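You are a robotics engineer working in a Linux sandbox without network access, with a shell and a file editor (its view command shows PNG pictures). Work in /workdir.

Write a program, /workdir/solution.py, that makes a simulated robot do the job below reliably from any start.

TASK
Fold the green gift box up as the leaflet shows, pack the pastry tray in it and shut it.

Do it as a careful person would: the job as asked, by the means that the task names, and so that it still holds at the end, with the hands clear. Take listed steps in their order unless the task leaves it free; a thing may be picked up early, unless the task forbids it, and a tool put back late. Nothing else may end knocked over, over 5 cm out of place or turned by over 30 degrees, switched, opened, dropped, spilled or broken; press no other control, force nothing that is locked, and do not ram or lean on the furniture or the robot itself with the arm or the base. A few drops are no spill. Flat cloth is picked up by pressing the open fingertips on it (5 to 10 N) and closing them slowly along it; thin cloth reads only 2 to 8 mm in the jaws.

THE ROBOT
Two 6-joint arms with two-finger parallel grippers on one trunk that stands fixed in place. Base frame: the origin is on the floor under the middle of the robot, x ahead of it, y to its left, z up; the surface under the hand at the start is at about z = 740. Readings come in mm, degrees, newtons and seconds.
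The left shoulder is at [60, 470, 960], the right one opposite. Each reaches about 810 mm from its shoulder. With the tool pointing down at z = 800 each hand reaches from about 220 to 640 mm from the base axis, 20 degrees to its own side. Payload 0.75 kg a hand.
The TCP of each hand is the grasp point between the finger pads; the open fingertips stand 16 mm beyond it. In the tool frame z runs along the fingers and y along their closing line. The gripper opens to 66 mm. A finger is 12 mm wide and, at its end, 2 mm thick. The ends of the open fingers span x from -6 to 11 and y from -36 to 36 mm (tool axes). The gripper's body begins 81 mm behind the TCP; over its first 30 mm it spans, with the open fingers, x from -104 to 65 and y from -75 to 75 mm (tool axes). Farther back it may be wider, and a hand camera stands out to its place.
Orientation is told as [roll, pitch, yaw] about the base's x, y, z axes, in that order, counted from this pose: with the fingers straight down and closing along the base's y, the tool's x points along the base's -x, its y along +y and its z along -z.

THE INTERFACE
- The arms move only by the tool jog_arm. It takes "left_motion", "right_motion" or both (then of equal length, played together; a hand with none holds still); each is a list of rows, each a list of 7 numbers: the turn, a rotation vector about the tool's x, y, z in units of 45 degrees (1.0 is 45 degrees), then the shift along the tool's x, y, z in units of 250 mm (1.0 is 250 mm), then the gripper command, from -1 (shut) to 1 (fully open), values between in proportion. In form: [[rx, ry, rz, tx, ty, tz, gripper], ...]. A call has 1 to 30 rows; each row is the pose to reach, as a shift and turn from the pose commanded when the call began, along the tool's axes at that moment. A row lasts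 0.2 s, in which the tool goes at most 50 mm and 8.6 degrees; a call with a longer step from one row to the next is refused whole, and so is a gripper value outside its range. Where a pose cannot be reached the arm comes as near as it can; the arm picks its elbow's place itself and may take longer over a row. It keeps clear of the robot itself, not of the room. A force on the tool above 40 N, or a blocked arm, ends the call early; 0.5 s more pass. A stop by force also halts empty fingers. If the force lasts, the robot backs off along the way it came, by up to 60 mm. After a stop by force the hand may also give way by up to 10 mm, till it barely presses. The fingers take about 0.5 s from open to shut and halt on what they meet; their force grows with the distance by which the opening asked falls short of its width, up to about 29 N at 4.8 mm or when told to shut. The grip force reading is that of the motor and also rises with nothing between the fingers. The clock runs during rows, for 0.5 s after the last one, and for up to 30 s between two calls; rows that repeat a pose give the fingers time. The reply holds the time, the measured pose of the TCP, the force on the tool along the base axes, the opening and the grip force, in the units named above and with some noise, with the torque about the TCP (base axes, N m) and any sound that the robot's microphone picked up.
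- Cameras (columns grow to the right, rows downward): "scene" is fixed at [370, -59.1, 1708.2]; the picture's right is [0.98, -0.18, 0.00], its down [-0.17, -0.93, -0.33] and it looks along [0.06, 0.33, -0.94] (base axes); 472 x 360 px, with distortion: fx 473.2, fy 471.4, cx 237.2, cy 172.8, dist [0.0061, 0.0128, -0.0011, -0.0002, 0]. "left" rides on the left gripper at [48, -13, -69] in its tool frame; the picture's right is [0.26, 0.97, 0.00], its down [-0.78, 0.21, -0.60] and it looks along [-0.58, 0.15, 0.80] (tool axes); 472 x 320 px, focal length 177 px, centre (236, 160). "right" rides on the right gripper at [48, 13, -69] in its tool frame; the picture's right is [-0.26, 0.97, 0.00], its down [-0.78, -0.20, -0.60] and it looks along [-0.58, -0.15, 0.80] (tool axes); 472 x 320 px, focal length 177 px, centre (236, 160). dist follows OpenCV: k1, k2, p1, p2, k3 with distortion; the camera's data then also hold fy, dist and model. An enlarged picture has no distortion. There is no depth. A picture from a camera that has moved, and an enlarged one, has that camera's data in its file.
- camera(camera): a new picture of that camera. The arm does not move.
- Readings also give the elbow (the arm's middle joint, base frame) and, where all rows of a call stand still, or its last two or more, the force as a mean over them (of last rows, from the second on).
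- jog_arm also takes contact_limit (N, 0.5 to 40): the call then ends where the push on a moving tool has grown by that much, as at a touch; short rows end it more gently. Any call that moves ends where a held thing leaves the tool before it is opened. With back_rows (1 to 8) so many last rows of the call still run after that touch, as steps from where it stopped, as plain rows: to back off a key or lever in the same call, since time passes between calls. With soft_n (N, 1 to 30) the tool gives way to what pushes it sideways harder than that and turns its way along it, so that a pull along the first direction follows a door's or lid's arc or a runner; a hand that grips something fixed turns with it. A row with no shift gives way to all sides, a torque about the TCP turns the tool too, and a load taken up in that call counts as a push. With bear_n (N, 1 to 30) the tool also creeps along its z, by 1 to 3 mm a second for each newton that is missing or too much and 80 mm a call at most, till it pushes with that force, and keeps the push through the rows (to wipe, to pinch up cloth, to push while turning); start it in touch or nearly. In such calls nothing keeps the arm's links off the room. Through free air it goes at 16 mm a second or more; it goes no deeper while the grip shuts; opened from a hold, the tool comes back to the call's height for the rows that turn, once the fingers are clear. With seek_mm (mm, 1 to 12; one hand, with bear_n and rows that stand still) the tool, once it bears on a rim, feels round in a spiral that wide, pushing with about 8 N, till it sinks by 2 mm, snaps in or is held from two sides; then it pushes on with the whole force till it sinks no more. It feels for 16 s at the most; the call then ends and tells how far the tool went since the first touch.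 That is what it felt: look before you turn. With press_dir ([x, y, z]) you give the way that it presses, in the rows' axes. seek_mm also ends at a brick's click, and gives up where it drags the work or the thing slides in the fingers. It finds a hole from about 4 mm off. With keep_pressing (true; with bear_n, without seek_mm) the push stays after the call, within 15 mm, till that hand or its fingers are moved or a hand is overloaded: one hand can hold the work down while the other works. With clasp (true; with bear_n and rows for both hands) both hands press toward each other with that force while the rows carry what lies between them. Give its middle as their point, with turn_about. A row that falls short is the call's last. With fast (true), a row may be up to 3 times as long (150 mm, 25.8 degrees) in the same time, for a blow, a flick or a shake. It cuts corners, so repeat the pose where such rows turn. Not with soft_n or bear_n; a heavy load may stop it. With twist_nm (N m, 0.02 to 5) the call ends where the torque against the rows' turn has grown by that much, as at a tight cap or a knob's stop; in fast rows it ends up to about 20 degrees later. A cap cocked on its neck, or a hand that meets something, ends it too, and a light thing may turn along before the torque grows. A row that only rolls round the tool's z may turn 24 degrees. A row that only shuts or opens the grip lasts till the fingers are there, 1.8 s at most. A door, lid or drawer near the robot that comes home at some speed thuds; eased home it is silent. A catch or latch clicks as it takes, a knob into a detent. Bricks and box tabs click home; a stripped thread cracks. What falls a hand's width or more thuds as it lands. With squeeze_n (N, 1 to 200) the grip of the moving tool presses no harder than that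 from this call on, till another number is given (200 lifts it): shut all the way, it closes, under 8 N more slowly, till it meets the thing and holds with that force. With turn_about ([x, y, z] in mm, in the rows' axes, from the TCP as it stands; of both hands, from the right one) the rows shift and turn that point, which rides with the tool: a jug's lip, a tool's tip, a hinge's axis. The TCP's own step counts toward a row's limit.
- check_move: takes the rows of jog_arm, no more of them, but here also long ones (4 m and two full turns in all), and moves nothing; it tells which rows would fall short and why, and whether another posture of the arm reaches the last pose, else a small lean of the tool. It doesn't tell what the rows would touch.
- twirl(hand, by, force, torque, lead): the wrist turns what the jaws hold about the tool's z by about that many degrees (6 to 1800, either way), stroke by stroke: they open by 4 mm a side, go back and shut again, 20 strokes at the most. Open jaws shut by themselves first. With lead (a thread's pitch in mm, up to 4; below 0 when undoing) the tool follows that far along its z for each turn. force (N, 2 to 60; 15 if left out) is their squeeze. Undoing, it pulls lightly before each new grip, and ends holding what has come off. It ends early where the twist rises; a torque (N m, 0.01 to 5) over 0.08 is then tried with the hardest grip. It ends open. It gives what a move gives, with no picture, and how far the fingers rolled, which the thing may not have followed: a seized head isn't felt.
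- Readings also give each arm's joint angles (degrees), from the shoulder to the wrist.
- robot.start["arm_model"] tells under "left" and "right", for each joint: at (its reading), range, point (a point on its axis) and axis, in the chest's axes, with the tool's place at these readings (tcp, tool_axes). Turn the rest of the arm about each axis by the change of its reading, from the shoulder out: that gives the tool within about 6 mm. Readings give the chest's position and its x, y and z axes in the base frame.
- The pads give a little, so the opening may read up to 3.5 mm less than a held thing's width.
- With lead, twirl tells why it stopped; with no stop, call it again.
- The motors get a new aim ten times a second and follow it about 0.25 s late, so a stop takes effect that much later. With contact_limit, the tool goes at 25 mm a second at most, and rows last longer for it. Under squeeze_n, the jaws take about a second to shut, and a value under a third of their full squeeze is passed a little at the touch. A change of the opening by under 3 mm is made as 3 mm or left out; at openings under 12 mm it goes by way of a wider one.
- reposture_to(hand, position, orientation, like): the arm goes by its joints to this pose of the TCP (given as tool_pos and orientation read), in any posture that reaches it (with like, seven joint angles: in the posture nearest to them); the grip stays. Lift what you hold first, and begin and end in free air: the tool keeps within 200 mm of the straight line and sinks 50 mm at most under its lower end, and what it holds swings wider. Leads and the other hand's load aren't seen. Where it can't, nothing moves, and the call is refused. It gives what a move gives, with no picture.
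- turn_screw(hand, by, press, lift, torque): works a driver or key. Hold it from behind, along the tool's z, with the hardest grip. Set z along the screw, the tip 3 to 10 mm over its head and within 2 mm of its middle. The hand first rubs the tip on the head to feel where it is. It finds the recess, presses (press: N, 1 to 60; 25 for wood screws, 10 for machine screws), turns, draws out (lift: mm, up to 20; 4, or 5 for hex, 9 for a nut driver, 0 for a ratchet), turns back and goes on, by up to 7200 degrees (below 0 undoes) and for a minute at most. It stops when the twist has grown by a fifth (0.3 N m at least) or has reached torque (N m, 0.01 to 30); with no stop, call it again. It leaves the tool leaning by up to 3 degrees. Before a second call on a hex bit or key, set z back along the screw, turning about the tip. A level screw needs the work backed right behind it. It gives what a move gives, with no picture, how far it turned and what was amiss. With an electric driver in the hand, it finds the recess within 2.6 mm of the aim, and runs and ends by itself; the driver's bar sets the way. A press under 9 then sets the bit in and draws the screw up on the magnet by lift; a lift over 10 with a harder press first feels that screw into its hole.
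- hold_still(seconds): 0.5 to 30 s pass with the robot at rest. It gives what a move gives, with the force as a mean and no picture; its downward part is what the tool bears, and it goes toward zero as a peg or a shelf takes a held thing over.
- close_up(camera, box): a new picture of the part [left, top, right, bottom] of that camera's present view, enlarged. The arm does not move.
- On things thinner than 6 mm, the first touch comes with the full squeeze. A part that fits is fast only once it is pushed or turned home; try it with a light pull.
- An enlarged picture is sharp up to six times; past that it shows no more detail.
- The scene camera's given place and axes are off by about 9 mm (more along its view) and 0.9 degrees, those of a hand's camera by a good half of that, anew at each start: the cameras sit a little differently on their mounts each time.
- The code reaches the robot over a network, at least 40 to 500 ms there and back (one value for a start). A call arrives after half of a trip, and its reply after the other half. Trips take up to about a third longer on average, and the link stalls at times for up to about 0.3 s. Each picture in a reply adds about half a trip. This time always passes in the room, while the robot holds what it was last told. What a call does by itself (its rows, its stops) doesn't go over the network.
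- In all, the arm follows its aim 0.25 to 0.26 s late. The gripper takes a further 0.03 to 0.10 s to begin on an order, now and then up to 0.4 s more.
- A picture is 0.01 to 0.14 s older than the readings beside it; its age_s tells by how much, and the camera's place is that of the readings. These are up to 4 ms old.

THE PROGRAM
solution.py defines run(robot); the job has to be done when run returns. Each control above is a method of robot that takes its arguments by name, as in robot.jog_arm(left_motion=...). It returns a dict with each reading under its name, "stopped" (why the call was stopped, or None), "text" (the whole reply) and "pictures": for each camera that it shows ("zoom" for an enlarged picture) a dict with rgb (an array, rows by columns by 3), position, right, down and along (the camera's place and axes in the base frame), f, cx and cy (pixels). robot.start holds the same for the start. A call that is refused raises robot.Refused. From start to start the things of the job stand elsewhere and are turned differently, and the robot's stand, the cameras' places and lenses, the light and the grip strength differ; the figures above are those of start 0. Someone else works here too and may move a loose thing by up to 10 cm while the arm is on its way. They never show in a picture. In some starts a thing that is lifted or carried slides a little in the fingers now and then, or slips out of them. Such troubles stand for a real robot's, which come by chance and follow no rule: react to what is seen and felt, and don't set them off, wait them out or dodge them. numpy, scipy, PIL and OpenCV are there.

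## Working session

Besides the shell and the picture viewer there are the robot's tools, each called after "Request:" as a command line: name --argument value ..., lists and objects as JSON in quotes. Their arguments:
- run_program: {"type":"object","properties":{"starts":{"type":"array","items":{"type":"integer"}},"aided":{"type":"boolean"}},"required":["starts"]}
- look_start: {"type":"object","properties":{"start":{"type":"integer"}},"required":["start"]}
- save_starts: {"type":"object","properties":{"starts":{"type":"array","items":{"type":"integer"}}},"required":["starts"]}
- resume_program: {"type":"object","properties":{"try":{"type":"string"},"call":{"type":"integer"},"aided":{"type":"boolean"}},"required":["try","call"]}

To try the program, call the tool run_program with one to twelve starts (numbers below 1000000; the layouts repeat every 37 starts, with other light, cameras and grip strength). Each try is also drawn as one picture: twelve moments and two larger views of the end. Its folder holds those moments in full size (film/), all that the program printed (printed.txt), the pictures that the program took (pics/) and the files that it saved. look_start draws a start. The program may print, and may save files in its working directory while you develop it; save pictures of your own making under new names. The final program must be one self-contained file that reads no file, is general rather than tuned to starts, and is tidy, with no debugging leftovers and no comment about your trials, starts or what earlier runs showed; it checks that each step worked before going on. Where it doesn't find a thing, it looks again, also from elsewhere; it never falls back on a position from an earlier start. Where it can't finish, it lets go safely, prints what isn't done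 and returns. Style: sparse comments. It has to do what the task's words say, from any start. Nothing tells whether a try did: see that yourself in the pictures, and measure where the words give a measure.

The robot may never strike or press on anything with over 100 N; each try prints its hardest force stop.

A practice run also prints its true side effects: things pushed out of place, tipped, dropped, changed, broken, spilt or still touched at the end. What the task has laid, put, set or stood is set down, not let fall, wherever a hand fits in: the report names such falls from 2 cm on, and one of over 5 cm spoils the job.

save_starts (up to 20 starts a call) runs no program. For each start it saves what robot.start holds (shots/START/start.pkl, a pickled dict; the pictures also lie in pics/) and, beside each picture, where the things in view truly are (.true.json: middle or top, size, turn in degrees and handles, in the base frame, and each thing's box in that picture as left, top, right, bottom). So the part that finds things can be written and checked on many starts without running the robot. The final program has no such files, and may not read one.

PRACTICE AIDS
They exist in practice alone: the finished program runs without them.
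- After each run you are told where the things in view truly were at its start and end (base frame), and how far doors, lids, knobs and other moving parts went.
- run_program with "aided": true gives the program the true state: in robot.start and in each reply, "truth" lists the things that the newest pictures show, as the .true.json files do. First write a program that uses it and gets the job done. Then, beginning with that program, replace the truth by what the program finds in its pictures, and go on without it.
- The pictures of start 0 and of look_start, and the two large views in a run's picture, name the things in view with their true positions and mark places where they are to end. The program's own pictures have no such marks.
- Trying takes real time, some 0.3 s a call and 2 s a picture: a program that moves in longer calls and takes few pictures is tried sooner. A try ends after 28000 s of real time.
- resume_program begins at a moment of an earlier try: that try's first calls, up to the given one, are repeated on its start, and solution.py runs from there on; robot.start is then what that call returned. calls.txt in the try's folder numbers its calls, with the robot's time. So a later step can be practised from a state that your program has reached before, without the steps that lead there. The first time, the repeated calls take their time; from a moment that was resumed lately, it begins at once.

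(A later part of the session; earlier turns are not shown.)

```bash
cd /workdir && cat src/arm.py src/eyes.py src/tray.py
```

```text
TABLE = 740.0
UP = np.array([0.0, 0.0, 1.0])
TIP = np.array([3.3, 0.0, 16.4])
OPEN = 66.0
PLAY = np.radians([0.22, 0.58, 0.52, 0.2, 0.15, 0.35])
STIFFNESS = np.array([70, 260, 230, 78, 37, 10.0])
REACH = 592

# A waypoint of the fingertips; what is left out stays as it is.
Goal = namedtuple('Goal', 'tip axes grip push time', defaults=[None] * 5)


class Failed(Exception):
    pass


def hand_axes(back, across):
    """Tool axes from the direction toward the wrist and the rough direction of the tool's y."""
    z = -unit(back)
    y = unit(across - np.dot(across, z) * z)
    return np.array([np.cross(y, z), y, z]).T


def leaning(azimuth, degrees):
    a, b = np.radians([azimuth, degrees])
    return np.array([np.cos(a) * np.sin(b), np.sin(a) * np.sin(b), np.cos(b)])


class Arm:
    """One arm in calibrated coordinates, with feed-forward for its sag and joint friction."""

    def __init__(self, name, start):
        self.name, self.side = name, SIDES[name]
        self.chain = Chain(start['arm_model'][name], np.array(start['chest position']))
        self.shoulder = self.chain.points[1]
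        self.errors = np.zeros(15)
        self.grip = min(start[name + '_gripper_width'], OPEN)
        self.read(start)
        self.resync()

    def read(self, reply):
        self.told = np.array(reply[self.name + '_tool_pos'], float), from_rpy(reply[self.name + '_orientation'])
        self.q = self.chain.solve(*self.told, np.radians(reply[self.name + '_joint angles'])[JOINTS])
        self.width = reply[self.name + '_gripper_width']

    def resync(self):
        self.want, self.way, self.push = self.q.copy(), np.zeros(6), np.zeros(3)
        self.cmd = self.chain.pose(self.q + 0.8 * self.sag(self.q))
        self.adrift = True

    def pose(self, q=None, errors=None):
        """True fingertip centre and tool axes at the joint readings q."""
        errors = self.errors if errors is None else errors
        p, R = self.chain.pose((self.q if q is None else q) + np.radians(errors[:6]))
        return p + R @ TIP + errors[6:9], R

    def mount(self, errors=None):
        errors = self.errors if errors is None else errors
        return MOUNT[self.name][0] + errors[9:12], rot(np.radians(errors[12:])) @ MOUNT[self.name][1]

    def eye(self, q=None, errors=None):
        (tip, R), (p, axes) = self.pose(q, errors), self.mount(errors)
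        return tip + R @ (p - TIP), R @ axes

    def aim(self):
        return self.pose(self.want)

    def solve(self, tip, R, near):
        bias = np.radians(self.errors[:6])
        return self.chain.solve(tip - R @ TIP - self.errors[6:9], R, near + bias) - bias

    def posture(self, tip, R, slack=0):
        """Joint angles for a pose with the elbow up and the wrist bent down, or None."""
        arm = tip - 216 * R[:, 2] - self.shoulder
        if not 215 < np.linalg.norm(arm) < REACH + 4 * slack:
            return None
        q = np.array([self.chain.axes[0, 2] * np.arctan2(arm[1], arm[0]), 0, 1.7, 0, 0, 0])
        for _ in range(12):
            _, _, points, axes = self.chain.links(q)
            J = np.cross(axes[1:3], points[4] - points[1:3]).T
            q[1:3] += np.clip(np.linalg.lstsq(J, self.shoulder + arm - points[4], rcond=None)[0], -0.4, 0.4)
        _, tool, _, axes = self.chain.links(q)
        frame = np.array([np.cross(axes[4], axes[3]), axes[4], axes[3]]).T
        q[3:] = Rotation.from_matrix(frame.T @ R @ tool.T @ frame).as_euler('ZYZ') * [1, 1, np.sign(axes[5] @ axes[3])]
        q = self.solve(tip, R, q)
        fits = (q > self.chain.range[:, 0] + 0.08).all() and (q < self.chain.range[:, 1] - 0.08).all()
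        return q if fits and q[4] > 0.25 - 0.1 * slack and np.linalg.norm(self.pose(q)[0] - tip) < 0.5 else None

    def sag(self, q):
        tcp, tool, points, axes = self.chain.links(q)
        lever = lambda j, x: np.cross(axes[j], x - points[j])[2] / 1000
        hand = tcp - 100 * tool[:, 2]
        return np.radians([0, 1.0 * lever(1, hand) + 3.2 * lever(1, points[2]), 2.4 * lever(2, hand),
                           2.0 * lever(3, hand), 2.0 * lever(4, hand), 0])

    def command(self, q):
        self.way = np.clip(self.way + (q - self.want) / np.radians(0.15), -1, 1)
        self.want = q
        tcp, tool, points, axes = self.chain.links(q)
        strain = np.cross(axes, tcp + tool @ TIP - points) @ self.push / 1000 / STIFFNESS
        return self.chain.pose(q + self.sag(q) + self.way * PLAY + strain)

    def rows(self, track, shares):
        """Rows for jog_arm at these shares of a track."""
        (p0, R0), rows = self.cmd, []
        for share in shares:
            row = np.array([np.interp(share * track[-1, 0], track[:, 0], column) for column in track.T])
            self.grip, self.push = row[7], row[8:]
            (p, R), (p1, R1) = self.cmd, self.command(row[1:7])
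            shift, spun = p1 - p, rotvec(R.T @ R1)
            k = 1 / max(1, np.linalg.norm(shift) / 49.5, np.degrees(np.linalg.norm(spun)) / 8.5)
            self.cmd = p, R = p + k * shift, R @ rot(k * spun)
            rows.append(np.r_[rotvec(R0.T @ R) / (np.pi / 4), R0.T @ (p - p0) / 250,
                              np.clip(2 * self.grip / OPEN - 1, -1, 1)].tolist())
        return rows

    def track(self, goals, speed, spin, row=None):
        """Rows of time, joint angles, opening and push, straight through the goals."""
        rows = [np.r_[0, self.want, self.grip, self.push] if row is None else row]
        tip, R = self.pose(rows[0][1:7])
        for goal in goals:
            old = tip, R, rows[-1][7], rows[-1][8:], 1e-3
            tip1, R1, grip, push, least = (a if b is None else b for a, b in zip(old, Goal(*goal)))
            shift, spun, extras = np.subtract(tip1, tip), rotvec(R.T @ R1), rows[-1][7:]
            change = np.r_[grip, push] - extras
            time = max(np.linalg.norm(shift) / speed, np.degrees(np.linalg.norm(spun)) / spin,
                       abs(change[0]) / 100, np.linalg.norm(change[1:]) / 15, least)
            count = int(np.ceil(time / 0.1))
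            for k in np.arange(1, count + 1) / count:
                q = self.solve(tip + k * shift, R @ rot(k * spun), rows[-1][1:7])
                rows.append(np.r_[rows[-1][0] + time / count, q, extras + k * change])
            tip, R = np.array(tip1, float), R1
        return np.array(rows)

    def leeway(self, track):
        """How far a track keeps from the ends of the wrist's joints and from a straight wrist."""
        q = track[:, 4:7]
        return min((q - self.chain.range[3:, 0]).min(), (self.chain.range[3:, 1] - q).min(), 3 * (q[:, 1].min() - 0.15))

    def swing(self, tip, R, grip, height):
        """Like track: up to a clear height, over by the joints, and down to the pose."""
        start, above = self.aim()[0], np.r_[tip[:2], max(tip[2], height)]
        goal = self.posture(above, R, 1)
        if goal is None:
            raise Failed(f'the {self.name} hand cannot reach {np.round(tip)}')
        rows = list(self.track([Goal(np.r_[start[:2], max(start[2], height)], push=np.zeros(3))], 150, 40))
        first, last = rows[-1][1:], np.r_[goal, self.grip if grip is None else grip, 0, 0, 0]
        floor = min(max(start[2], height), above[2])
        for k in np.linspace(0, 1, 25)[1:]:
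            row = first + k * (last - first)
            (p, A), (p0, A0) = self.pose(row[:6]), self.pose(rows[-1][1:7])
            if p[2] < floor:
                p = np.r_[p[:2], floor]
                row[:6] = self.solve(p, A, row[:6])
            time = max(np.linalg.norm(p - p0) / 210, np.degrees(np.linalg.norm(rotvec(A0.T @ A))) / 39,
                       np.degrees(np.abs(row[:6] - rows[-1][1:7]).max()) / 70, 1e-3)
            rows.append(np.r_[rows[-1][0] + time, row])
        return np.vstack([rows, self.track([(tip,)], 130, 40, rows[-1])[1:]])


class Rig:
    """Both arms and the calls that move them."""

    def __init__(self, robot):
        self.robot = robot
        self.arms = {name: Arm(name, robot.start) for name in SIDES}
        self.left, self.right = self.arms.values()
        self.carrying, self.clicks = False, 0

    def take(self, reply):
        self.clicks += len(re.findall(r'heard:.*click', reply['text']))
        for arm in self.arms.values():
            arm.read(reply)
        TRACE(self, reply)
        return reply

    def place(self, arm, tip, R):
        q = arm.posture(tip, R)
        p, axes = arm.chain.pose(q + arm.sag(q))
        like = np.degrees(np.insert(q, 2, 0)).tolist()
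        self.take(self.robot.reposture_to(hand=arm.name, position=p.tolist(), orientation=to_rpy(axes).tolist(), like=like))
        arm.cmd, arm.want, arm.way, arm.push = (p, axes), q, np.zeros(6), np.zeros(3)
        arm.adrift = False

    def move(self, paths, speed=120, spin=38, rest=0, **options):
        self.play({arm: arm.track(goals, speed, spin) for arm, goals in paths.items()}, rest, **options)

    def travel(self, goals, height=100, rest=0):
        self.play({arm: arm.swing(*Goal(*goal)[:3], TABLE + height) for arm, goal in goals.items()}, rest)

    def play(self, tracks, rest=0, **options):
        """Send the tracks, stretched to end together. Card that only comes off a finger does not end them."""
        count = max(1, int(np.ceil(max(track[-1, 0] for track in tracks.values()) / 0.2)))
        shares = np.minimum(np.arange(1, count + rest + 1) / count, 1)
        while len(shares):
            done = int(np.ceil(len(shares) / np.ceil(len(shares) / 30)))
            motions = {arm.name + '_motion': arm.rows(track, shares[:done]) for arm, track in tracks.items()}
            reply = self.take(self.robot.jog_arm(**motions, **options))
            trouble = reply['stopped'] or ('a pose was out of reach' if 'out of reach' in reply['text'] else None)
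            if trouble:
                for arm in self.arms.values() if reply['stopped'] else tracks:
                    arm.resync()
                row = re.search(r'row (\d+).*held thing left', trouble)
                if not row or self.carrying:
                    raise Failed(trouble)
                done = max(1, int(row[1]) - 1)
            shares = shares[done:]
def find_box(view, box, yaws):
    """Place and heading of the box, folded as it is thought to be, in a scene picture, or None."""
    cell = 4.0
    x, y = np.meshgrid(np.arange(-150, 950, cell), np.arange(-700, 800, cell), indexing='ij')
    pixels = view.project(np.dstack([x, y, np.full_like(x, TABLE)]))
    votes = (view.holds(pixels, 0) * view.sample(view.card, pixels)).astype(np.float32)
    best = 0.35, None
    for yaw in yaws:
        shape = np.zeros((151, 151), np.uint8)
        for name, (R, t) in box.frames({**box.state, 'yaw': yaw}).items():
            shadow = view.on_plane(view.project(PANELS[name][3] @ R.T + t), TABLE) - box.at(0, 0, 0)
            cv2.fillPoly(shape, [np.round(shadow[:, 1::-1] / cell + 75).astype(np.int32)], 1)
        shape = 2.0 * shape - cv2.dilate(shape, np.ones((11, 11)))
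        score = cv2.matchTemplate(votes, shape.astype(np.float32), cv2.TM_CCORR) / np.abs(shape).sum()
        i, j = np.unravel_index(score.argmax(), score.shape)
        if score[i, j] > best[0]:
            best = score[i, j], (x[i + 75, j + 75], y[i + 75, j + 75], yaw)
    return best[1]


def nudged(pose, x):
    return pose[0] + x[:3], rot(np.radians(x[3:6])) @ pose[1]


def sight_blank(view, box, spread, reach):
    """Pose of a camera in the frame of the flat blank and the root of its information, or None."""
    frames, best, guesses = box.frames(), (None, 60, None), [np.zeros(6)]
    if reach > 12:
        guesses += list(np.random.default_rng(0).normal(0, 0.45, (6, 6)) * spread)
    if reach > 16 and (place := find_box(view, box, box.state['yaw'] + np.arange(-12, 13, 3))):
        spin = box.state['yaw'] - place[2]
        eye = box.at(0, 0, 0) + turn(UP, spin) @ (view.p - [*place[:2], TABLE])
        guesses.append(np.r_[eye - view.p, spin * UP])
    for guess in guesses:
        reaches = [r for r in (24, 16, 10, 6, 4, 3, 3) if r <= reach]
        fit = fit_edges([view], lambda x: (frames, [nudged((view.p, view.R), x)]), guess, spread, reaches)
        best = max(best, fit, key=lambda fit: fit[1])
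    if best[0] is None:
        return None
    view.p, view.R = p, R = nudged((view.p, view.R), best[0])
    if agreement([view], frames) < 0.7:
        return None
    axes, origin = frames['base']
    cover = np.linalg.inv(best[2]) + np.diag([0.4] * 3 + [0.08] * 3) ** 2
    return axes.T @ (p - origin), axes.T @ R, np.linalg.cholesky(np.linalg.inv(cover)).T


class Eyes:
    """The three cameras, calibrated together with the arms on the flat blank."""

    ARM_SPREAD = np.array([1.5, 1.5, 1.5, 2.5, 2.5, 2.5, 3, 3, 2, 5, 5, 7, 0.5, 0.5, 0.5])
    SCENE_SPREAD = np.array([7, 7, 12, 0.8, 0.8, 0.8])

    def __init__(self, rig):
        self.rig, self.robot = rig, rig.robot
        self.nominal = View(rig.robot.start['pictures']['scene'])
        self.errors = np.zeros(6)
        self.sightings, self.places, self.fingers = [], [], []
        self.told_mounts = {}
        for name, arm in rig.arms.items():
            view, (p, R) = View(rig.robot.start['pictures'][name]), arm.told
            self.told_mounts[name] = R.T @ (view.p - p), R.T @ view.R

    def scene(self, points=None):
        """A scene picture, enlarged to the given points if there are any."""
        if points is None:
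            view = View(self.robot.camera(camera='scene')['pictures']['scene'])
        else:
            pixels = self.nominal.project(points, nudged((self.nominal.p, self.nominal.R), self.errors))
            middle = (pixels.min(0) + pixels.max(0)) / 2
            half = self.nominal.size / 2 * np.clip(((np.ptp(pixels, axis=0) + 20) / self.nominal.size).max(), 0.2, 1)
            middle = np.clip(middle, half, self.nominal.size - half)
            view = View(self.robot.close_up(camera='scene', box=np.r_[middle - half, middle + half].tolist())['pictures']['zoom'])
        view.p, view.R = nudged((self.nominal.p, self.nominal.R), self.errors)
        return view

    def hand(self, arm):
        view = View(self.robot.camera(camera=arm.name)['pictures'][arm.name])
        offset, axes = self.told_mounts[arm.name]
        R = view.R @ axes.T
        arm.q = arm.chain.solve(view.p - R @ offset, R, arm.q)
        view.p, view.R = arm.eye()
        return view

    def survey(self, box, arms):
        """Sight the flat blank with the scene camera and these hands, and refit the calibration and its place."""
        view = self.scene(box.corners())
        box.fit([view], drift=20)
        sighting = sight_blank(view, box, np.array([40, 40, 25, 2, 2, 2.0]), 10)
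        if sighting is not None:
            self.places.append(box.place().tolist())
            self.sightings.append((len(self.places) - 1, None, None, *sighting))
        elif arms and agreement([view], box.frames(), 100) > 0.7:
            box.put(self.places[-1])
        else:
            raise Failed('the blank is not where it was')
        for arm in arms:
            view, sure = self.hand(arm), sum(arm is sighting[1] for sighting in self.sightings) >= 2
            sighting = sight_blank(view, box, np.repeat([7, 2.0] if sure else [20, 5.0], 3), 16 if sure else 24)
            if sighting is not None:
                self.sightings.append((len(self.places) - 1, arm, arm.q, *sighting))
            for sign in (1, -1):
                corners = finger_corners(view, arm.name, arm.width, sign) if arm.width > 60 else None
                if corners is not None:
                    self.fingers.append((arm, finger_points(arm.width, sign)[1:3], (corners - view.c) / view.f))
        self.calibrate()
        box.put(self.places[-1])

    def calibrate(self):
        arms = list(self.rig.arms.values())
        spread = np.r_[self.ARM_SPREAD, self.ARM_SPREAD, self.SCENE_SPREAD]

        def misses(x):
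            errors, places, out = dict(zip(arms, x[:30].reshape(2, 15))), x[36:].reshape(-1, 3), [x[:36] / spread]
            for index, arm, q, p, R, weight in self.sightings:
                eye, axes = arm.eye(q, errors[arm]) if arm else nudged((self.nominal.p, self.nominal.R), x[30:36])
                heading = turn(UP, places[index, 2])
                origin = np.r_[places[index, :2], TABLE + CARD / 2]
                out.append(weight @ np.r_[origin + heading @ p - eye, np.degrees(rotvec(heading @ R @ axes.T))])
            mounts = {arm: arm.mount(errors[arm]) for arm in arms}
            for arm, points, rays in self.fingers:
                local = (points - mounts[arm][0]) @ mounts[arm][1]
                out.append(((local[:, :2] / local[:, 2:] - rays) / 0.008).ravel())
            return out

        x = np.r_[arms[0].errors, arms[1].errors, self.errors, np.ravel(self.places)]
        for scale in 200, 40, 15, 8, 5, 5:
            parts = misses(x)
            miss = np.concatenate(parts)
            weight = np.concatenate([np.full(len(part), 1 / (1 + part @ part / scale ** 2)) for part in parts])
            weight[:36] = 1
            J = np.array([(np.concatenate(misses(x + step)) - miss) / 0.01 for step in 0.01 * np.eye(len(x))]).T
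            x = x - np.linalg.lstsq(weight[:, None] * J, weight * miss, rcond=None)[0]
        arms[0].errors, arms[1].errors, self.errors, self.places = x[:15], x[15:30], x[30:36], x[36:].reshape(-1, 3).tolist()
        self.misfit = np.concatenate(misses(x))
PITCH = 23.2


def tray_pattern(yaw, cell):
    """The tray from above: five pale crescents on a dark ground, with some table round it."""
    steps = np.arange(-round(76 / cell), round(76 / cell) + 1) * cell
    a, b, _ = (np.dstack([*np.meshgrid(steps, steps, indexing='ij'), 0 * np.outer(steps, steps)]) @ turn(UP, yaw)).transpose(2, 0, 1)
    soft = lambda depth: np.clip(0.5 + depth / max(cell, 2.5), 0, 1)
    dark = soft(64 - np.abs(a)) * soft(26.5 - np.abs(b))
    for middle in PITCH * np.arange(-2, 3):
        dark -= soft(7.5 - 0.007 * b ** 2 - np.abs(a - middle - 8.5 + 0.017 * b ** 2)) * soft(23.5 - np.abs(b))
    mask = ((np.abs(a) < 72) & (np.abs(b) < 35)).astype(np.float32)
    return (mask * (cv2.GaussianBlur(dark, (0, 0), 10 / cell) - dark)).astype(np.float32), mask


def match_tray(view, low, high, yaws, cell, height):
    x, y = np.meshgrid(*(np.arange(a - 78, b + 78, cell) for a, b in zip(low, high)), indexing='ij')
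    pixels = view.project(np.dstack([x, y, np.full_like(x, height)]))
    blur = 0.35 * cell * view.f[0] / np.linalg.norm(view.p - [x.mean(), y.mean(), height])
    shade = np.log(view.sample(cv2.GaussianBlur(view.light, (0, 0), blur), pixels) + 15).astype(np.float32)
    known = view.holds(pixels, 0) & (view.sample(view.green, pixels) < 0.1)
    known &= shade > np.log(0.22 * np.percentile(view.light, 85) + 15)
    known = cv2.erode(known.astype(np.float32), np.ones((3, 3)))
    smooth = lambda image: cv2.GaussianBlur(image, (0, 0), 10 / cell)
    shade = (shade - smooth(shade * known) / (smooth(known) + 1e-4)) * known
    best = 0, None
    for yaw in yaws:
        pattern, mask = tray_pattern(yaw, cell)
        total = lambda image, shape: cv2.matchTemplate(image, shape, cv2.TM_CCORR)
        n, s, p = total(known, mask) + 1e-3, total(shade, mask), total(known, pattern)
        score = (total(shade, pattern) - s * p / n) / np.sqrt(
            (np.abs(total(shade ** 2, mask) - s * s / n) + 0.002 * n) * (np.abs(total(known, pattern ** 2) - p * p / n) + 1))
        score *= np.sqrt(np.clip(n / mask.sum(), 0, 1))
        i, j = np.unravel_index(score.argmax(), score.shape)
        if score[i, j] > best[0]:
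            best = score[i, j], np.array([x[i + len(mask) // 2, 0], y[0, j + len(mask) // 2], yaw])
    return best


def find_tray(view, low, high, height=TABLE + 14):
    """Middle and heading of the tray within these x and y bounds, or None."""
    score, place = match_tray(view, low, high, range(0, 360, 10), 3.0, height)
    if score < 0.3:
        return None
    score, place = match_tray(view, place[:2] - 5, place[:2] + 5, place[2] + np.arange(-8, 8.1, 1), 1.0, height)
    out('   tray', place, score)
    return place if score > 0.45 else None


def same_tray(place, other, gap):
    """Whether two finds agree; with an end in shadow they may differ by one pastry along the tray."""
    along, across = (other - place)[:2] @ turn(UP, place[2])[:2, :2]
    return abs(along) < PITCH + 6 and abs(across) < gap and abs(np.sin(np.radians(other[2] - place[2]))) < 0.2
```

```bash
cd /workdir && cat src/job.py
```

```text
FREE = np.zeros(3)
X, Y = np.eye(3)[:2]
NEAREST = 272
RESTS = [(330, 430, 230), (130, 690, 230), (290, 470, 380), (366, 727, 380)]
TRAY_STAND = np.array([480.0, -330.0, 90.0])


def point(x, y, height):
    return np.array([x, y, TABLE + height])


def overhang(R, way=UP):
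    """How far the corners of the shut fingertips stand out from their middle along a direction."""
    return 5.1 * abs(R[:, 0] @ way) + 2 * abs(R[:, 1] @ way)


def hidden_share(arm, tip, eye):
    """How much of the work the arm hides from an eye when its hand hangs at this place."""
    joints = np.vstack([arm.chain.links(arm.posture(tip, DOWN))[2][1:5], tip])
    body = np.linspace(joints[:-1], joints[1:], 12).reshape(-1, 3) - eye
    rays = np.array([unit(point(x, y, 0) - eye) for x in range(220, 581, 40) for y in range(-280, 281, 40)])
    return ((body ** 2).sum(1) - np.maximum(rays @ body.T, 0) ** 2 < 55 ** 2).any(1).mean()


class Table:
    """Finding the box, keeping track of it and moving it about."""

    def __init__(self, robot):
        self.robot, self.rig = robot, Rig(robot)
        self.left, self.right = self.rig.left, self.rig.right
        self.eyes = Eyes(self.rig)
        self.box, self.tray, self.loose, self.clicked, self.retries = Box(350, 100, 0), None, [], [], 0

    def rest_pose(self, arm):
        """Where the arm hides least of the work from the scene camera."""
        tips = [point(x, y * arm.side, height) for x, y, height in RESTS]
        costs = [hidden_share(arm, tip, self.eyes.nominal.p) + 0.03 * rank for rank, tip in enumerate(tips)]
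        return tips[np.argmin(costs)], DOWN

    def withdraw(self, *arms, height=130):
        self.rig.travel({arm: (*self.rest_pose(arm), OPEN) for arm in arms}, height)
        for arm in arms:
            if arm.adrift:
                self.rig.place(arm, *self.rest_pose(arm))

    def let_go(self):
        """Open the hands, draw them back along the fingers and take them to their rests."""
        self.rig.carrying = False
        for arm in self.right, self.left:
            with suppress(Failed, self.robot.Refused):
                tip, R = arm.pose()
                self.rig.move({arm: [(tip, R, OPEN if arm.width > 1.5 else None, FREE)]}, rest=2, squeeze_n=200)
                if tip[2] < TABLE + 200:
                    self.rig.move({arm: [(tip + 80 * unit(UP - 3 * R[:, 2]),)]}, speed=70)
        for arm in self.right, self.left:
            try:
                self.withdraw(arm, height=200)
            except (Failed, self.robot.Refused):
                self.rig.place(arm, *self.rest_pose(arm))

    def face_box(self, arms, x=360, y=430, height=340, roll=90):
        """Point these hands, open, at the box from this place of the wrists."""
        goals = {}
        for arm, share, lift in product(arms, (1, 0.75, 0.5, 0), (0, 50)):
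            wrist = point(x, y * arm.side, height + lift)
            back = unit(wrist - self.box.at(30, 0, 0) - 90 * arm.side * Y)
            tip, R = wrist - 216 * back, hand_axes(back, turn(UP, -share * roll * arm.side) @ Y)
            if arm not in goals and all(arm.posture(np.r_[tip[:2], z], R) is not None for z in (tip[2], max(tip[2], TABLE + 100))):
                goals[arm] = tip, R, OPEN
        if goals:
            self.rig.travel(goals, rest=2)

    def locate(self):
        """Find the box anew with the scene camera, else from above with a hand's."""
        turns = np.arange(-60, 60, 5) if self.loose else np.arange(-180, 180, 5)
        find = lambda view: find_box(view, self.box, self.box.state['yaw'] + turns)
        place, views = find(self.eyes.scene()), []
        for arm in self.left, self.right:
            if place is None:
                self.rig.travel({arm: (point(290, 120 * arm.side, 260), DOWN, OPEN)}, 200, 2)
                views = [self.eyes.hand(arm)]
                self.withdraw(arm)
                place = find(views[0])
        if place is None:
            raise Failed('the box is not in sight')
        self.box.put([*place[:2], (place[2] + 90) % 360 - 90])
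        self.box.fit([*views, self.eyes.scene(self.box.corners())], drift=20)
        say(self, 'located')

    def refit(self, views, names, spread, scans):
        """Fit the box's place and these angles to the views, and tell how well they then agree."""
        if scans:
            self.box.fit(views)
        for _ in range(2 if scans else 1):
            for group in scans:
                self.box.scan(views, group)
            count = self.box.fit(views, names, spread)
        if agreement(views, self.box.frames()) < 0.75:
            if ['back', 'lid'] in self.loose:
                self.box.scan(views, ['lid'])
            count = self.box.fit(views, sum(self.loose, []), 4)
        return agreement(views, self.box.frames()) * (count >= 50)

    def look(self, arms, names=(), spread=8, scans=(), views=(), guesses=()):
        """Refit the box to new pictures, from its present state or from another guess."""
        views = [*views, *map(self.eyes.hand, arms), self.eyes.scene(self.box.corners())]
        keep_views(self, views, names, spread, scans)
        best, state = 0.55, None
        for guess in (before := self.box.state), *guesses:
            if best < 0.85:
                self.box.state = dict(guess)
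                if (share := self.refit(views, names, spread, scans)) > best:
                    best, state = share, self.box.state
        self.box.state = state or before
        say(self, 'look %.2f %.2f' % (best, share))
        if state is None:
            raise Failed('the box is not as it was expected')

    def inspect(self):
        """Find the box and the angles of the creases that have been worked on, from above and from both sides."""
        unmoved = dict(self.box.state)
        self.locate()
        if self.loose:
            self.face_box([self.left, self.right])
            views = [self.eyes.hand(self.left), self.eyes.hand(self.right)]
            self.withdraw(self.left, self.right)
            self.look([], sum(self.loose, []), 5, self.loose, views, [unmoved])

    def loosen(self, *groups):
        self.loose += [names for names in groups if names not in self.loose]

    def approach(self, goals, height):
        """Bring the hands over their goals, see that the box is still there, and go down."""
        self.rig.travel({arm: (np.r_[tip[:2], max(tip[2], TABLE + height)], R, grip) for arm, (tip, R, grip) in goals.items()}, height, 1)
        before = self.box.at(0, 0, 0)
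        self.look(goals)
        self.rig.move({arm: [(goal[0] + self.box.at(0, 0, 0) - before,)] for arm, goal in goals.items()})

    def survey(self, stations):
        """Calibrate on the flat blank, looking at it from these stations."""
        self.withdraw(self.left, self.right)
        self.eyes.survey(self.box, [])
        for station in stations:
            self.face_box([self.left, self.right], *station)
            self.eyes.survey(self.box, [self.left, self.right])
            say(self, 'survey')
            out('     n', len(self.eyes.sightings), len(self.eyes.fingers), 'misfit', np.abs(self.eyes.misfit).max())

    def look_round(self):
        x, y, height = RESTS[0]
        for arm in self.left, self.right:
            self.rig.place(arm, point(x, y * arm.side, height), DOWN)
        self.withdraw(self.left, self.right)
        self.locate()
        self.survey([(400, 250, 340, 0), (270, 290, 270, 75)])
        xs = self.box.corners()[:, 0]
        self.middle = np.clip((xs.min() + xs.max()) / 2 - 30, 345, 372)
        self.far = max(xs.max() - 4, self.middle + 208)

    def near(self, goal, gap, angle):
        off = self.box.place() - goal
        return np.hypot(*off[:2]) < gap and abs(off[2]) < angle

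    def pressing(self, arm, spots, path):
        """Goals that press and drag the first of these spots which the arm can reach all along the blank's path."""
        for spot, lean in product(spots, (10, 17, 24, 31, 38)):
            tips = np.array([point(x, y, CARD) + turn(UP, yaw) @ [*spot, 0] for x, y, yaw in path])
            R = hand_axes(leaning((80 + lean) * arm.side, lean), Y)
            places = [*(tip + height * UP for tip in tips[[0, -1]] for height in (60, 30)), *tips]
            if tips[:, 0].min() > NEAREST and all(arm.posture(place, R) is not None for place in places):
                return [(tip + overhang(R) * UP, R, 0, 4 * way / (np.linalg.norm(way) + 2) - 9 * UP)
                        for tip, way in zip(tips, np.gradient(tips, axis=0))]
        return None

    def slide(self, goal, spots):
        """Press a fingertip of each given hand on the blank and slide it, clear of the far limit."""
        start = self.box.place()
        corners = (self.box.corners() - self.box.at(0, 0, 0)) @ self.box.axes()
        depth = lambda yaw: (corners @ turn(UP, yaw)[0]).max()
        path = np.linspace(start, goal, 6 + int(abs(goal[2] - start[2]) / 5))
        path[1:, 0] = [min(x, self.far - depth(yaw)) for x, _, yaw in path[1:]]
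        paths = {arm: self.pressing(arm, choices, path) for arm, choices in spots.items()}
        if None in paths.values():
            return False
        self.approach({arm: (path[0][0] + 15 * UP, path[0][1], 0) for arm, path in paths.items()}, 60)
        self.rig.move({arm: [path[0][:2], path[0]] for arm, path in paths.items()}, speed=40)
        self.rig.move({arm: [(*path[1], 1.2), *path[2:]] for arm, path in paths.items()}, speed=70, rest=1)
        say(self, 'slid', *paths)
        self.rig.move({arm: [Goal(push=FREE), (path[-1][0] + 50 * UP,)] for arm, path in paths.items()})
        self.withdraw(*paths)
        return True

    def slide_blank(self, goal):
        _, y, yaw = self.box.place()
        pair = {self.left: [(150, 100), (170, 40), (78, 108), (0, 120), (100, 0)],
                self.right: [(0, -170), (0, -120), (-78, -108), (-75, 0), (78, -108)]}
        strokes = np.clip(goal[2] + 3 - yaw, [-125, -70, -35], [125, 70, 35])
        if abs(y) > 70 or not any(self.slide([*goal[:2], yaw + stroke], pair) for stroke in strokes):
            self.slide([*goal[:2], yaw], {self.left if y > -40 else self.right: [(u, 0) for u in (30, 80, 140, -70)]})

    def slide_box(self, goal):
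        """Take the box by its front wall and slide it as far toward the goal as a hand reaches."""
        places, options = np.linspace(self.box.place(), goal, 10), []
        wall = 53 + 36 * np.cos(np.radians(self.box.state['front']))
        for lean, (arm, across), sign in product((0, 0.35, 0.7), ((self.right, 45), (self.left, -45)), (1, -1)):
            path = []
            for x, y, yaw in places:
                u, v, _ = turn(UP, yaw).T
                tip, R = point(x, y, 36) - wall * u + across * v, hand_axes(UP + lean * np.sign(across) * v, sign * u)
                postures = [arm.posture(tip + height * UP, R) for height in (0, 65)]
                if any(q is None or abs(q[5]) > 2.6 for q in postures):
                    break
                path.append((tip, R))
            options.append((arm, path))
        arm, path = max(options, key=lambda option: len(option[1]))
        if len(path) < 3:
            raise Failed('the box is out of reach')
        self.approach({arm: (path[0][0] + 35 * UP, path[0][1], 48)}, 100)
        self.rig.move({arm: [path[0], Goal(grip=0)]}, speed=80, rest=2)
        self.rig.move({arm: path[1:]}, speed=80, spin=30, rest=1)
        say(self, 'turned', arm)
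        self.rig.move({arm: [Goal(grip=32), Goal(time=0.3), (path[-1][0] + 60 * UP,)]})
        self.box.put(places[len(path) - 1])
        self.withdraw(arm)

    def bring_box(self, goal):
        for attempt in range(10):
            slack = 1.4 if attempt > 3 or self.box.state['tuck'] > 40 else 0.6 if self.retries and not attempt else 1
            if self.near(goal, 20 * slack, 7 * slack):
                return
            self.withdraw(self.left, self.right, height=200)
            (self.slide_box if self.box.state['front'] > 60 else self.slide_blank)(goal)
            self.locate()
        raise Failed('the box could not be brought between the hands')

    def lay_out(self):
        """Slide the blank between the arms, its front to the right one, and calibrate there."""
        self.locate()
        self.bring_box([self.middle, 0, 90])
        self.survey([(330, 200, 300, 90), (420, 230, 270, 10), (290, 260, 230, 120)])


class Carrying(Table):
    """Finding the tray and carrying it with the right hand."""

    grip_height = 15

    def let_go(self):
        """Set a held tray down first: where it is if that is low, else on its stand."""
        arm = self.right
        if self.rig.carrying and arm.width > 45:
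            with suppress(Failed, self.robot.Refused):
                here = tip = point(*arm.pose()[0][:2], self.grip_height)
                if arm.pose()[0][2] > here[2] + 30:
                    tip = point(*TRAY_STAND[:2], self.grip_height)
                    self.rig.move({arm: [(here + 70 * UP,), (tip + 70 * UP,), (tip + 18 * UP,)]})
                self.put_tray(tip, 63)
        super().let_go()

    def tray_grip(self, place):
        """The most upright tool axes with which the hand can take the tray there, clear of the robot's body."""
        arm, tip = self.right, point(*place[:2], 9)
        toward = np.degrees(np.arctan2(*(arm.shoulder - tip)[1::-1]))
        for lean in range(0, 41, 4):
            options = []
            for sign in 1, -1:
                R = hand_axes(leaning(toward, lean) + np.interp(tip[0], [210, 295], [0.45, 0]) * X, sign * turn(UP, place[2]) @ Y)
                postures = [arm.posture(tip + 20 * R[:, 0] * (h > 0) + h * UP, R) for h in (0, 110)]
                if all(q is not None for q in postures):
                    options.append((abs(postures[0][5]) + 9 * (tip[0] + 104 * -R[0, 0] < 200), R))
            if options:
                return min(options, key=lambda option: option[0])[1]
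        raise Failed('the tray is out of reach')

    def search_tray(self):
        bounds = [180, -520], [700, 250]
        self.tray = find_tray(self.eyes.scene(), *bounds)
        for x, y in (400, -330), (480, -200), (330, -200):
            if self.tray is None:
                self.rig.travel({self.right: (point(x, y, 200), DOWN, OPEN)}, 200, 2)
                self.tray = find_tray(self.eyes.hand(self.right), *bounds)
        if self.tray is None:
            raise Failed('the tray is not in sight')

    def see_tray(self):
        """Bring the open hand over the tray and find it with that hand's camera."""
        arm = self.right
        for _ in range(5):
            R = self.tray_grip(self.tray)
            self.rig.travel({arm: (point(*self.tray[:2], 119) + 20 * R[:, 0], R, OPEN)}, rest=2)
            place = find_tray(self.eyes.hand(arm), self.tray[:2] - 110, self.tray[:2] + 110)
            if place is None:
                self.withdraw(arm)
                self.search_tray()
                continue
            before, self.tray = self.tray, place
            if same_tray(before, place, 20):
                return
        raise Failed('the tray could not be seen closely')

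    def pick_tray(self):
        """Take the tray lightly by its long sides and lift it a little."""
        arm = self.right
        self.see_tray()
        R = self.tray_grip(self.tray)
        tip = point(*self.tray[:2], max(15, 8 + 27 * abs(R[2, 1])))
        self.rig.move({arm: [(tip - 55 * R[:, 2], R), (tip - 26 * R[:, 2],)]}, rest=1)
        place = find_tray(self.eyes.hand(arm), tip[:2] - 110, tip[:2] + 110)
        if place is None or not same_tray(self.tray, place, 7):
            raise Failed('the tray is no longer under the hand')
        along = turn(UP, self.tray[2]) @ X
        tip += along * ((place - self.tray)[:2] @ along[:2])
        self.grip_tray(tip)
        self.rig.move({arm: [(tip + 18 * UP,)]}, speed=50)

    def grip_tray(self, tip):
        arm = self.right
        self.rig.move({arm: [(tip,)]}, speed=60, rest=1)
        say(self, 'at tray', arm)
        if arm.pose()[0][2] > tip[2] + 7:
            raise Failed('the fingers did not get round the tray')
        arm.grip = 0
        self.rig.move({arm: [(tip,)]}, rest=5, squeeze_n=6)
        say(self, 'gripped', arm)
        if not 47 < arm.width < 60:
            raise Failed('the tray is not between the fingers')
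        self.grip_height, self.rig.carrying = arm.pose()[0][2] - TABLE, True

    def put_tray(self, tip, opening):
        arm = self.right
        self.rig.move({arm: [(tip - 2 * UP,)]}, speed=40, rest=2)
        say(self, 'set down', arm)
        self.rig.carrying = False
        self.rig.move({arm: [Goal(grip=opening)]}, rest=2, squeeze_n=200)
        self.rig.move({arm: [(tip + 70 * UP,)]}, speed=80)

    def clear_tray(self):
        """Stand the tray beside the room that the folding needs."""
        arm = self.right
        self.withdraw(self.left, arm)
        self.search_tray()
        if self.tray[0] > 450 and self.tray[1] < -310:
            return
        self.pick_tray()
        tip = point(*TRAY_STAND[:2], self.grip_height)
        spin = (TRAY_STAND[2] - self.tray[2] + 90) % 180 - 90
        tracks = []
        for angle in spin, spin - np.copysign(180, spin):
            goals = [(arm.aim()[0] * (1 - k) + k * (tip + 18 * UP), turn(UP, k * angle) @ arm.aim()[1]) for k in (0.5, 1)]
            tracks.append(arm.track(goals, 120, 35))
        self.rig.play({arm: max(tracks, key=arm.leeway)})
        self.put_tray(tip, OPEN)
        self.tray = TRAY_STAND.copy()
        self.withdraw(arm)
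```

```bash
cd /workdir && cat src/fold1.py src/fold2.py
```

```text
WALL, LID, TUCK = 55.0, 99.7, 48.7
LID_NEAR = [378, 0, 180]


class Crease:
    """A crease: a point on it, the way in which its panel lies when flat and the way in which it folds."""

    def __init__(self, origin, out, up):
        self.origin, self.out, self.up = origin, out, up

    def along(self, angle):
        return np.cos(np.radians(angle)) * self.out + np.sin(np.radians(angle)) * self.up

    def at(self, radius, angle, under=0.0):
        return self.origin + radius * self.along(angle) - under * self.along(angle + 90)

    def angle_of(self, place, under=0.0):
        out, up = np.array([self.out, self.up]) @ (place - self.origin)
        return (np.degrees(np.arctan2(up, out) + under / np.hypot(out, up)) + 90) % 360 - 90

    def hand(self, lean):
        """Tool axes that lean outward and close across a level crease."""
        return hand_axes(self.along(90 - lean), self.along(-lean) * np.sign(self.out[1]))

    def finger(self, place, lean, width=OPEN):
        """The goal that brings the inner edge of the outer fingertip to the place."""
        return place - width / 2 * self.along(-lean), self.hand(lean), width


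class Walls(Carrying):
    """Raising the front and back walls. Card springs back, so each is folded far past its place."""

    def crease(self, name, across=0):
        """The crease of that panel, this far along it from the box's middle line."""
        parent, at, axis, _ = PANELS[name]
        R, t = self.box.frames()[parent]
        return Crease(t + R @ (at + across * np.abs(axis)), R @ np.cross(UP, axis), R[:, 2])

    def demand(self, name, least):
        if self.box.state[name] < least:
            raise Failed(f'the {name} panel stands at only {self.box.state[name]:.0f} degrees')

    def hold(self, holder, spot, R, worker, goal, height):
        """Press the holder's fingertips on a spot of the box while the worker takes its place."""
        self.approach({holder: (self.box.at(*spot) + 15 * UP, R, 0), worker: goal}, height)
        self.rig.move({holder: [(self.box.at(*spot) + overhang(R) * UP,), Goal(push=-14 * UP)]}, speed=40)
        say(self, 'holding', holder)
        if abs(holder.pose()[0][2] - holder.aim()[0][2]) > 7:
            raise Failed('the holding hand is not on the box')

    def unhold(self, holder, aside=0):
        tip, R = holder.aim()
        tip = tip - 70 * R[:, 2]
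        self.rig.move({holder: [Goal(push=FREE), (tip,), (tip + aside * holder.side * Y,)]})

    def pry(self, worker, crease, length, angle, press=8, heft=3):
        """Slide a finger along the table against the flat panel's edge, lift the edge by friction and let go."""
        edge = lambda a, gap=0: crease.finger(crease.at(length + gap, a, 0.9), 10)
        force = lambda a, lift: -(press + min(self.retries, 2)) * crease.along(a) + lift * crease.along(a + 90)
        self.rig.move({worker: [edge(8, 8)]})
        self.rig.move({worker: [edge(0, 6), Goal(push=-10 * UP), (*edge(0), force(0, -3), 0.8)]}, speed=30)
        say(self, 'bearing', worker)
        length -= 1 + 1.3 * np.clip((worker.aim()[0] - worker.pose()[0]) @ crease.out, -3, 6)
        self.rig.move({worker: [(*edge(0), force(0, -3), 0.3), (*edge(0), force(0, 0), 0.3), (*edge(3), force(3, heft / 3), 0.6)]
                       + [(*edge(a), force(a, heft)) for a in np.linspace(10, angle, 4)]}, speed=80, rest=1)
        say(self, 'pried', worker)
        self.rig.move({worker: [(*edge(angle - 10, 18), FREE)]})

    def overbend(self, arm, goal, angle_of, target):
        """Fold on till the hand's place tells the target angle, and wait there for the crease to set."""
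        aim = target
        for _ in range(4):
            self.rig.move({arm: [goal(aim)]}, speed=30, rest=3)
            short = target - angle_of()
            if short < 1.5:
                break
            aim = min(aim + short, aim + 6, target + 12)
        self.rig.take(self.robot.hold_still(seconds=4))
        say(self, 'held %.0f %.0f' % (aim, angle_of()), arm)

    def raise_front(self):
        worker, holder = self.right, self.left
        ears = [side + ' front ear' for side in SIDES]
        self.loosen(['front'], *([ear] for ear in ears))
        if self.box.state['front'] > 83:
            return
        self.bring_box([self.middle, 0, 90])
        crease = self.crease('front', -28)
        self.hold(holder, (16, -28, CARD), crease.hand(-33), worker, crease.finger(crease.at(75, 0) + 25 * UP, 10), 90)
        crease = self.crease('front', -28)
        if self.box.state['front'] < 7:
            self.pry(worker, crease, WALL, 46)
            self.box.state['front'] = 12
        self.rig.move({worker: [(crease.at(75, 25), crease.hand(40), 0)]}, rest=1)
        self.look([worker, holder], ['front'])
        self.demand('front', 6)
        crease = self.crease('front', -28)
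        goal = lambda a: (crease.at(np.interp(a, [20, 70], [52, 44]), a, 3.3), None, None,
                          np.interp(a, [0, 20, 130, 150], [1, 3, 5, 10]) * crease.along(a + 90))
        self.rig.move({worker: [(crease.at(64, 0) + UP, crease.hand(40)), (crease.at(52, 0),)]}, speed=40)
        self.rig.move({worker: [goal(a) for a in np.linspace(8, 135, 9)]}, speed=60)
        self.box.state.update(dict.fromkeys(ears, -26), front=88)
        self.overbend(worker, goal, lambda: crease.angle_of(worker.pose()[0], 3.3), 153)
        self.rig.move({worker: [goal(130), goal(110), Goal(goal(85)[0], push=FREE), (crease.at(110, 45),)]}, speed=80, rest=1)
        self.look([worker, holder], ['front'] + ears, 10, [[ear] for ear in ears])
        self.demand('front', 82)
        self.unhold(holder)

    def raise_back(self):
        worker, holder = self.left, self.right
        self.loosen(['back', 'lid'], ['lid', 'tuck'], *([side + ' back ear'] for side in SIDES))
        if self.box.state['back'] > 82 and self.box.state['lid'] < -25:
            return
        self.bring_box([self.middle, 0, 90])
        state = self.box.state
        if state['back'] < 8 and state['lid'] < 8:
            self.lift_tuck()
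            self.curl_lid()
        else:
            back, lid = self.crease('back'), state['back'] + state['lid']
            tip = back.at(WALL, state['back']) + 170 * back.along(lid)
            self.hold(holder, (-3, 0, CARD), back.hand(-22), worker, (tip, back.hand(min(90 - lid, 55)), OPEN), 200)
        self.look([worker, holder], ['back', 'lid', 'tuck'])
        self.demand('back', 8)
        self.fold_back()

    def lift_tuck(self):
        worker, holder = self.left, self.right
        crease = self.crease('tuck')
        if self.box.state['tuck'] < 7:
            self.hold(holder, (146, 0, CARD), hand_axes(leaning(-112, 40), Y), worker, crease.finger(crease.at(60, 0) + 25 * UP, 10), 75)
            self.pry(worker, self.crease('tuck'), TUCK, 38, press=9)
            self.box.state['tuck'] = 12
            self.rig.move({worker: [crease.finger(crease.at(70, 25), 50, 40)]}, rest=1)
            self.unhold(holder)
        self.hold(holder, (-3, 0, CARD), crease.hand(-22), worker, crease.finger(crease.at(70, 25), 50, 40), 70)
        self.look([worker], ['tuck'])
        self.demand('tuck', 6)

    def curl_lid(self):
        """Pinch the tuck and swing it up, so that the lid stays clear of the table."""
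        worker = self.left
        back, tuck = self.crease('back'), self.crease('tuck')
        on_tuck = lambda wall, lid, flap, depth: back.at(WALL, wall) + LID * back.along(lid) + (TUCK - depth) * back.along(flap)
        self.rig.move({worker: [tuck.finger(tuck.at(TUCK + 9, 0) + UP, 50, 40), tuck.finger(tuck.at(TUCK - 6, 0) + UP / 2, 50, 40)]}, speed=40)
        self.rig.move({worker: [back.finger(on_tuck(*pose) - 2 * UP, 50, 40) for pose in [(0, 0, 14, 8), (4, 10, 26, 14), (9, 24, 40, 22)]]
                       + [Goal(on_tuck(9, 24, 40, 22), grip=0)]}, speed=60, rest=2)
        say(self, 'tuck pinched', worker)
        goal = lambda wall, lid, flap: (on_tuck(wall, lid, flap, 22), back.hand(90 - flap))
        self.rig.move({worker: [goal(22, 42, 48), goal(40, 66, 62), goal(60, 90, 75)]}, speed=100, rest=6)
        self.rig.move({worker: [goal(42, 66, 60), goal(22, 38, 42), Goal(grip=OPEN)]}, speed=100, rest=2)
        self.box.state.update({'back': 22, 'lid': 14, 'tuck': 6})

    def fold_back(self):
        """Pinch the lid and push it along, which folds the back wall over and bends the lid back."""
        worker, holder = self.left, self.right
        back = self.crease('back')
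        on_lid = lambda wall, lid, depth: back.at(WALL, wall) + depth * back.along(lid)
        wall0, lid0 = min(self.box.state['back'], 89), self.box.state['back'] + self.box.state['lid']
        self.rig.move({worker: [(on_lid(wall0, lid0, 84), back.hand(90 - lid0)), Goal(time=0.4), Goal(grip=0)]}, speed=80, rest=2)
        say(self, 'pinched', worker)

        def goal(wall):
            lid = np.interp(wall, [wall0, 90, 155], [lid0, 55, 71])
            return on_lid(wall, lid, 84), back.hand(90 - lid), 0, -np.interp(wall, [23, 70, 130, 150], [1, 5, 5, 10]) * back.along(lid)

        self.rig.move({worker: [goal(a) for a in np.linspace(wall0, 128, 8)[1:]]}, speed=50)
        ears = [side + ' back ear' for side in SIDES]
        self.box.state.update(dict.fromkeys(ears, -34), back=88, lid=-38)
        self.unhold(holder, 70)
        self.rig.move({worker: [goal(140)]}, speed=40)
        self.overbend(worker, goal, lambda: back.angle_of(worker.pose()[0] + 84 * worker.pose()[1][:, 2]), 160)
        self.rig.move({worker: [goal(130), goal(110), (on_lid(96, 78, 84), back.hand(12), 0, FREE)]}, speed=60, rest=3)
        self.rig.move({worker: [(on_lid(90, 60, 84), back.hand(30)), Goal(grip=40), (on_lid(90, 60, 175),)]}, speed=90, rest=1)
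        self.look([worker, holder], ['front', 'back', 'lid', 'tuck'] + ears, 10, [[ear] for ear in ears])
        self.demand('back', 79)
        self.withdraw(worker, holder, height=200)
class Sides(Walls):
    """Folding in the ears and rolling the side walls over them, with the lid toward the robot."""

    def crew(self, side):
        """The hand that works on this side of the box, and the one that holds the box."""
        return (self.right, self.left) if side == 'left' else (self.left, self.right)

    def outward(self, side):
        return SIDES[side] * self.box.axes()[:, 1]

    def ear_goal(self, side, wall, angle):
        crease = self.crease(f'{side} {wall} ear', 68.5 if wall == 'back' else -68.5)
        out, forth = (0.45, 0.22) if wall == 'front' else (0.58, 0.45)
        back = UP + np.interp(angle, [20, 110], [1, out]) * self.outward(side) + np.interp(angle, [70, 130], [0, forth]) * crease.up
        R, push = hand_axes(back, Y), crease.along(angle + 90)
        tip = crease.at(38, angle, CARD / 2 + overhang(R, push))
        return point(*tip[:2], np.interp(angle, [60, 150], [18, 10])), R, 0, 1.3 * push * (angle > -10)

    def fold_ears(self, side):
        worker, holder = self.crew(side)
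        self.bring_box(LID_NEAR)
        walls = [wall for wall in ('front', 'back') if self.box.state[f'{side} {wall} ear'] < 65]
        for wall in walls:
            name = f'{side} {wall} ear'
            start = lambda: self.ear_goal(side, wall, min(self.box.state[name], 0) - 20)[:2]
            behind = lambda: start()[0] - 28 * self.crease(name).up
            outside = behind() + 45 * self.outward(side) + 15 * UP, start()[1], 0
            if wall == walls[0]:
                self.hold(holder, (-12, -40 * SIDES[side], CARD), self.crease(side + ' outer').hand(-20), worker, outside, 85)
            self.rig.move({worker: [outside, (behind(),), start()]}, speed=90)
            self.rig.move({worker: [self.ear_goal(side, wall, a) for a in (0, 20, 40, 60, 80, 100, 120, 135, 148)]}, speed=60, rest=15)
            say(self, 'swept', worker)
            tip, R = self.ear_goal(side, wall, 60)[:2]
            self.rig.move({worker: [self.ear_goal(side, wall, a) for a in (130, 110, 90)]
                           + [(tip, R, 0, FREE), (tip + 45 * self.outward(side) + 20 * UP,)]}, speed=80)
            self.box.state[name] = 85
        ears = [side + ' front ear', side + ' back ear']
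        self.look([worker, holder], ['front', 'back', 'lid'] + ears, scans=[[ear] for ear in ears])
        for ear in ears:
            self.demand(ear, 65)
        if walls:
            self.unhold(holder)

    def square_walls(self, side):
        """Bear on both ears and draw them together, which sets the front and back walls upright."""
        worker = self.crew(side)[0]
        u = self.box.axes()[:, 0]
        R = hand_axes(UP + self.outward(side), u * SIDES[side])
        tip, outside = self.box.at(0, 70 * SIDES[side], 51), self.box.at(0, 130 * SIDES[side], 75)
        self.rig.move({worker: [(outside, R, OPEN), (tip + 20 * UP,)]})
        self.rig.move({worker: [(tip,), Goal(push=-6 * UP), Goal(grip=38, time=1.2)]}, speed=50, rest=5)
        say(self, 'squared', worker)
        self.rig.move({worker: [Goal(tip + 20 * UP, push=FREE), (outside,)]})

    def lock_side(self, side):
        worker, holder = self.crew(side)
        self.loosen([side + ' outer', side + ' top'])
        self.bring_box(LID_NEAR)
        clicks = self.rig.clicks
        if not (self.box.standing(side) and side in self.clicked):
            self.clicked = [other for other in self.clicked if other != side]
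            self.lift_side(side)
            self.roll_over(side)
            self.seat_tab(side)
        self.press_rim(side)
        if self.rig.clicks > clicks:
            self.clicked.append(side)
        self.withdraw(worker, holder)
        self.look([], ['front', 'back', 'lid'], scans=[[side + ' outer', side + ' top']])
        self.demand(side + ' outer', 90)
        if side not in self.clicked and self.retries < 2:
            raise Failed(f'the {side} wall did not click home')

    def check_sides(self):
        self.inspect()
        for side in SIDES:
            if not self.box.standing(side):
                self.lock_side(side)
                raise Failed(f'the {side} wall had sprung open')

    def lift_side(self, side):
        """Hold the box and raise the side panels' edge enough for a finger to get under it."""
        worker, holder = self.crew(side)
        outer = self.crease(side + ' outer', -18)
        ready = outer.finger(outer.at(125, 0) + 40 * UP, 10)
        self.hold(holder, (-12, -28 * SIDES[side], CARD), outer.hand(-20), worker, ready, 85)
        if self.box.state[side + ' outer'] < 10:
            if not self.box.fixed('front'):
                self.square_walls(side)
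                self.rig.move({worker: [ready]})
            if self.box.state[side + ' top'] < 4:
                top = self.crease(side + ' top', -18)
                top.origin += 3.4 * top.out
                self.pry(worker, top, 56.1, 55, heft=1)
                self.box.state[side + ' top'] = 8
        outer = self.crease(side + ' outer')
        self.rig.move({worker: [(outer.at(135, 0) + 25 * UP, outer.hand(50), 0)]}, rest=1)
        self.look([worker], ['front', 'back', side + ' top'], 5)
        self.demand(side + ' top', 3.5)

    def roll_over(self, side):
        """Scoop the side panels up, fold them between the fingers and pinch the tabs over the base."""
        worker, holder = self.crew(side)
        outer = self.crease(side + ' outer')

        def goal(wall, fold, radius, lean=None, width=None):
            inner = outer.at(55.1, wall) + 6.8 * outer.along(wall + fold / 2) + radius * outer.along(wall + fold)
            inner -= CARD / 2 * outer.along(wall + fold + 90)
            if lean is None:
                gap = outer.at(55.1 - radius, wall, CARD / 2) - inner
                lean, width = -np.degrees(np.arctan2(gap @ UP, gap @ outer.out)), np.linalg.norm(gap)
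            tip = inner + (width / 2 + 2 * (fold < 80)) * outer.along(-lean)
            return tip, outer.hand(lean), width, -np.interp(fold, [90, 130], [0, 4]) * UP

        self.rig.move({worker: [(outer.at(124, 0) + UP,), (outer.at(107, 0) + UP / 2,)]}, speed=40)
        stages = [(0, 18, 45, 50, 0), (12, 25, 38, 50, 0), (30, 35, 33, 52, 25), (50, 50, 34, 55, 48), (65, 70, 35, 55, 58),
                  (80, 90, 35, 52, 58), (90, 110, 37), (90, 130, 42), (90, 148, 47)]
        self.rig.move({worker: [goal(*stage) for stage in stages]}, speed=50)
        say(self, 'rolled', worker)
        self.unhold(holder, 30)
        self.rig.move({worker: [goal(90, 160, 47), (outer.at(11, 90, -3.4), outer.hand(-4), 0, -6 * UP)]}, speed=30, rest=4)
        say(self, 'pinched', worker)
        if worker.width > 13:
            self.rig.move({worker: [Goal(push=-18 * UP)]}, rest=5)
            say(self, 'pinched down', worker)

    def seat_tab(self, side):
        """Stroke the pinched wall down with a light grip, so that its tabs stay at their slots."""
        worker = self.crew(side)[0]
        outer = self.crease(side + ' outer')
        self.rig.move({worker: [Goal(worker.pose()[0], outer.hand(-7), push=-6 * UP)]}, rest=2, squeeze_n=7)
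        self.rig.move({worker: [Goal(push=-22 * UP)]}, rest=2)
        say(self, 'borne', worker)
        tip = worker.pose()[0]
        self.rig.move({worker: [Goal(tip, push=-6 * UP), Goal(grip=20, push=FREE), Goal(time=0.4),
                                (point(*tip[:2], 14),), Goal(grip=OPEN)]}, speed=40, rest=2, squeeze_n=200)
        tip = point(*(tip + 12 * outer.out)[:2], 24)
        self.rig.move({worker: [(tip, outer.hand(0)), (tip + 58 * UP,)]}, speed=80, rest=1)
        self.box.state.update({f'{side} {name}': 90 for name in ('outer', 'top', 'front ear', 'back ear')}, front=89, back=89)

    def press_rim(self, side):
        """Press the rolled wall's top down, which sinks the tabs into their slots."""
        worker, holder = self.crew(side)
        rim, R = lambda: self.box.at(0, 84.5 * SIDES[side], 57), self.crease(side + ' outer').hand(0)
        self.rig.travel({worker: (rim() + 12 * self.outward(side) + 25 * UP, R, OPEN)}, 80, 1)
        self.look([worker, holder], ['front', 'back', 'lid'], scans=[[side + ' outer', side + ' top']])
        self.demand(side + ' outer', 90)
        self.rig.move({worker: [Goal(rim() + 12 * UP, grip=0)]}, rest=1)
        self.rig.move({worker: [(rim(),)] + 2 * [Goal(push=-19 * UP), Goal(push=-4 * UP)]}, speed=40)
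        say(self, 'pressed', worker)
        self.rig.move({worker: [Goal(push=FREE), (rim() + 30 * UP,)]})
```

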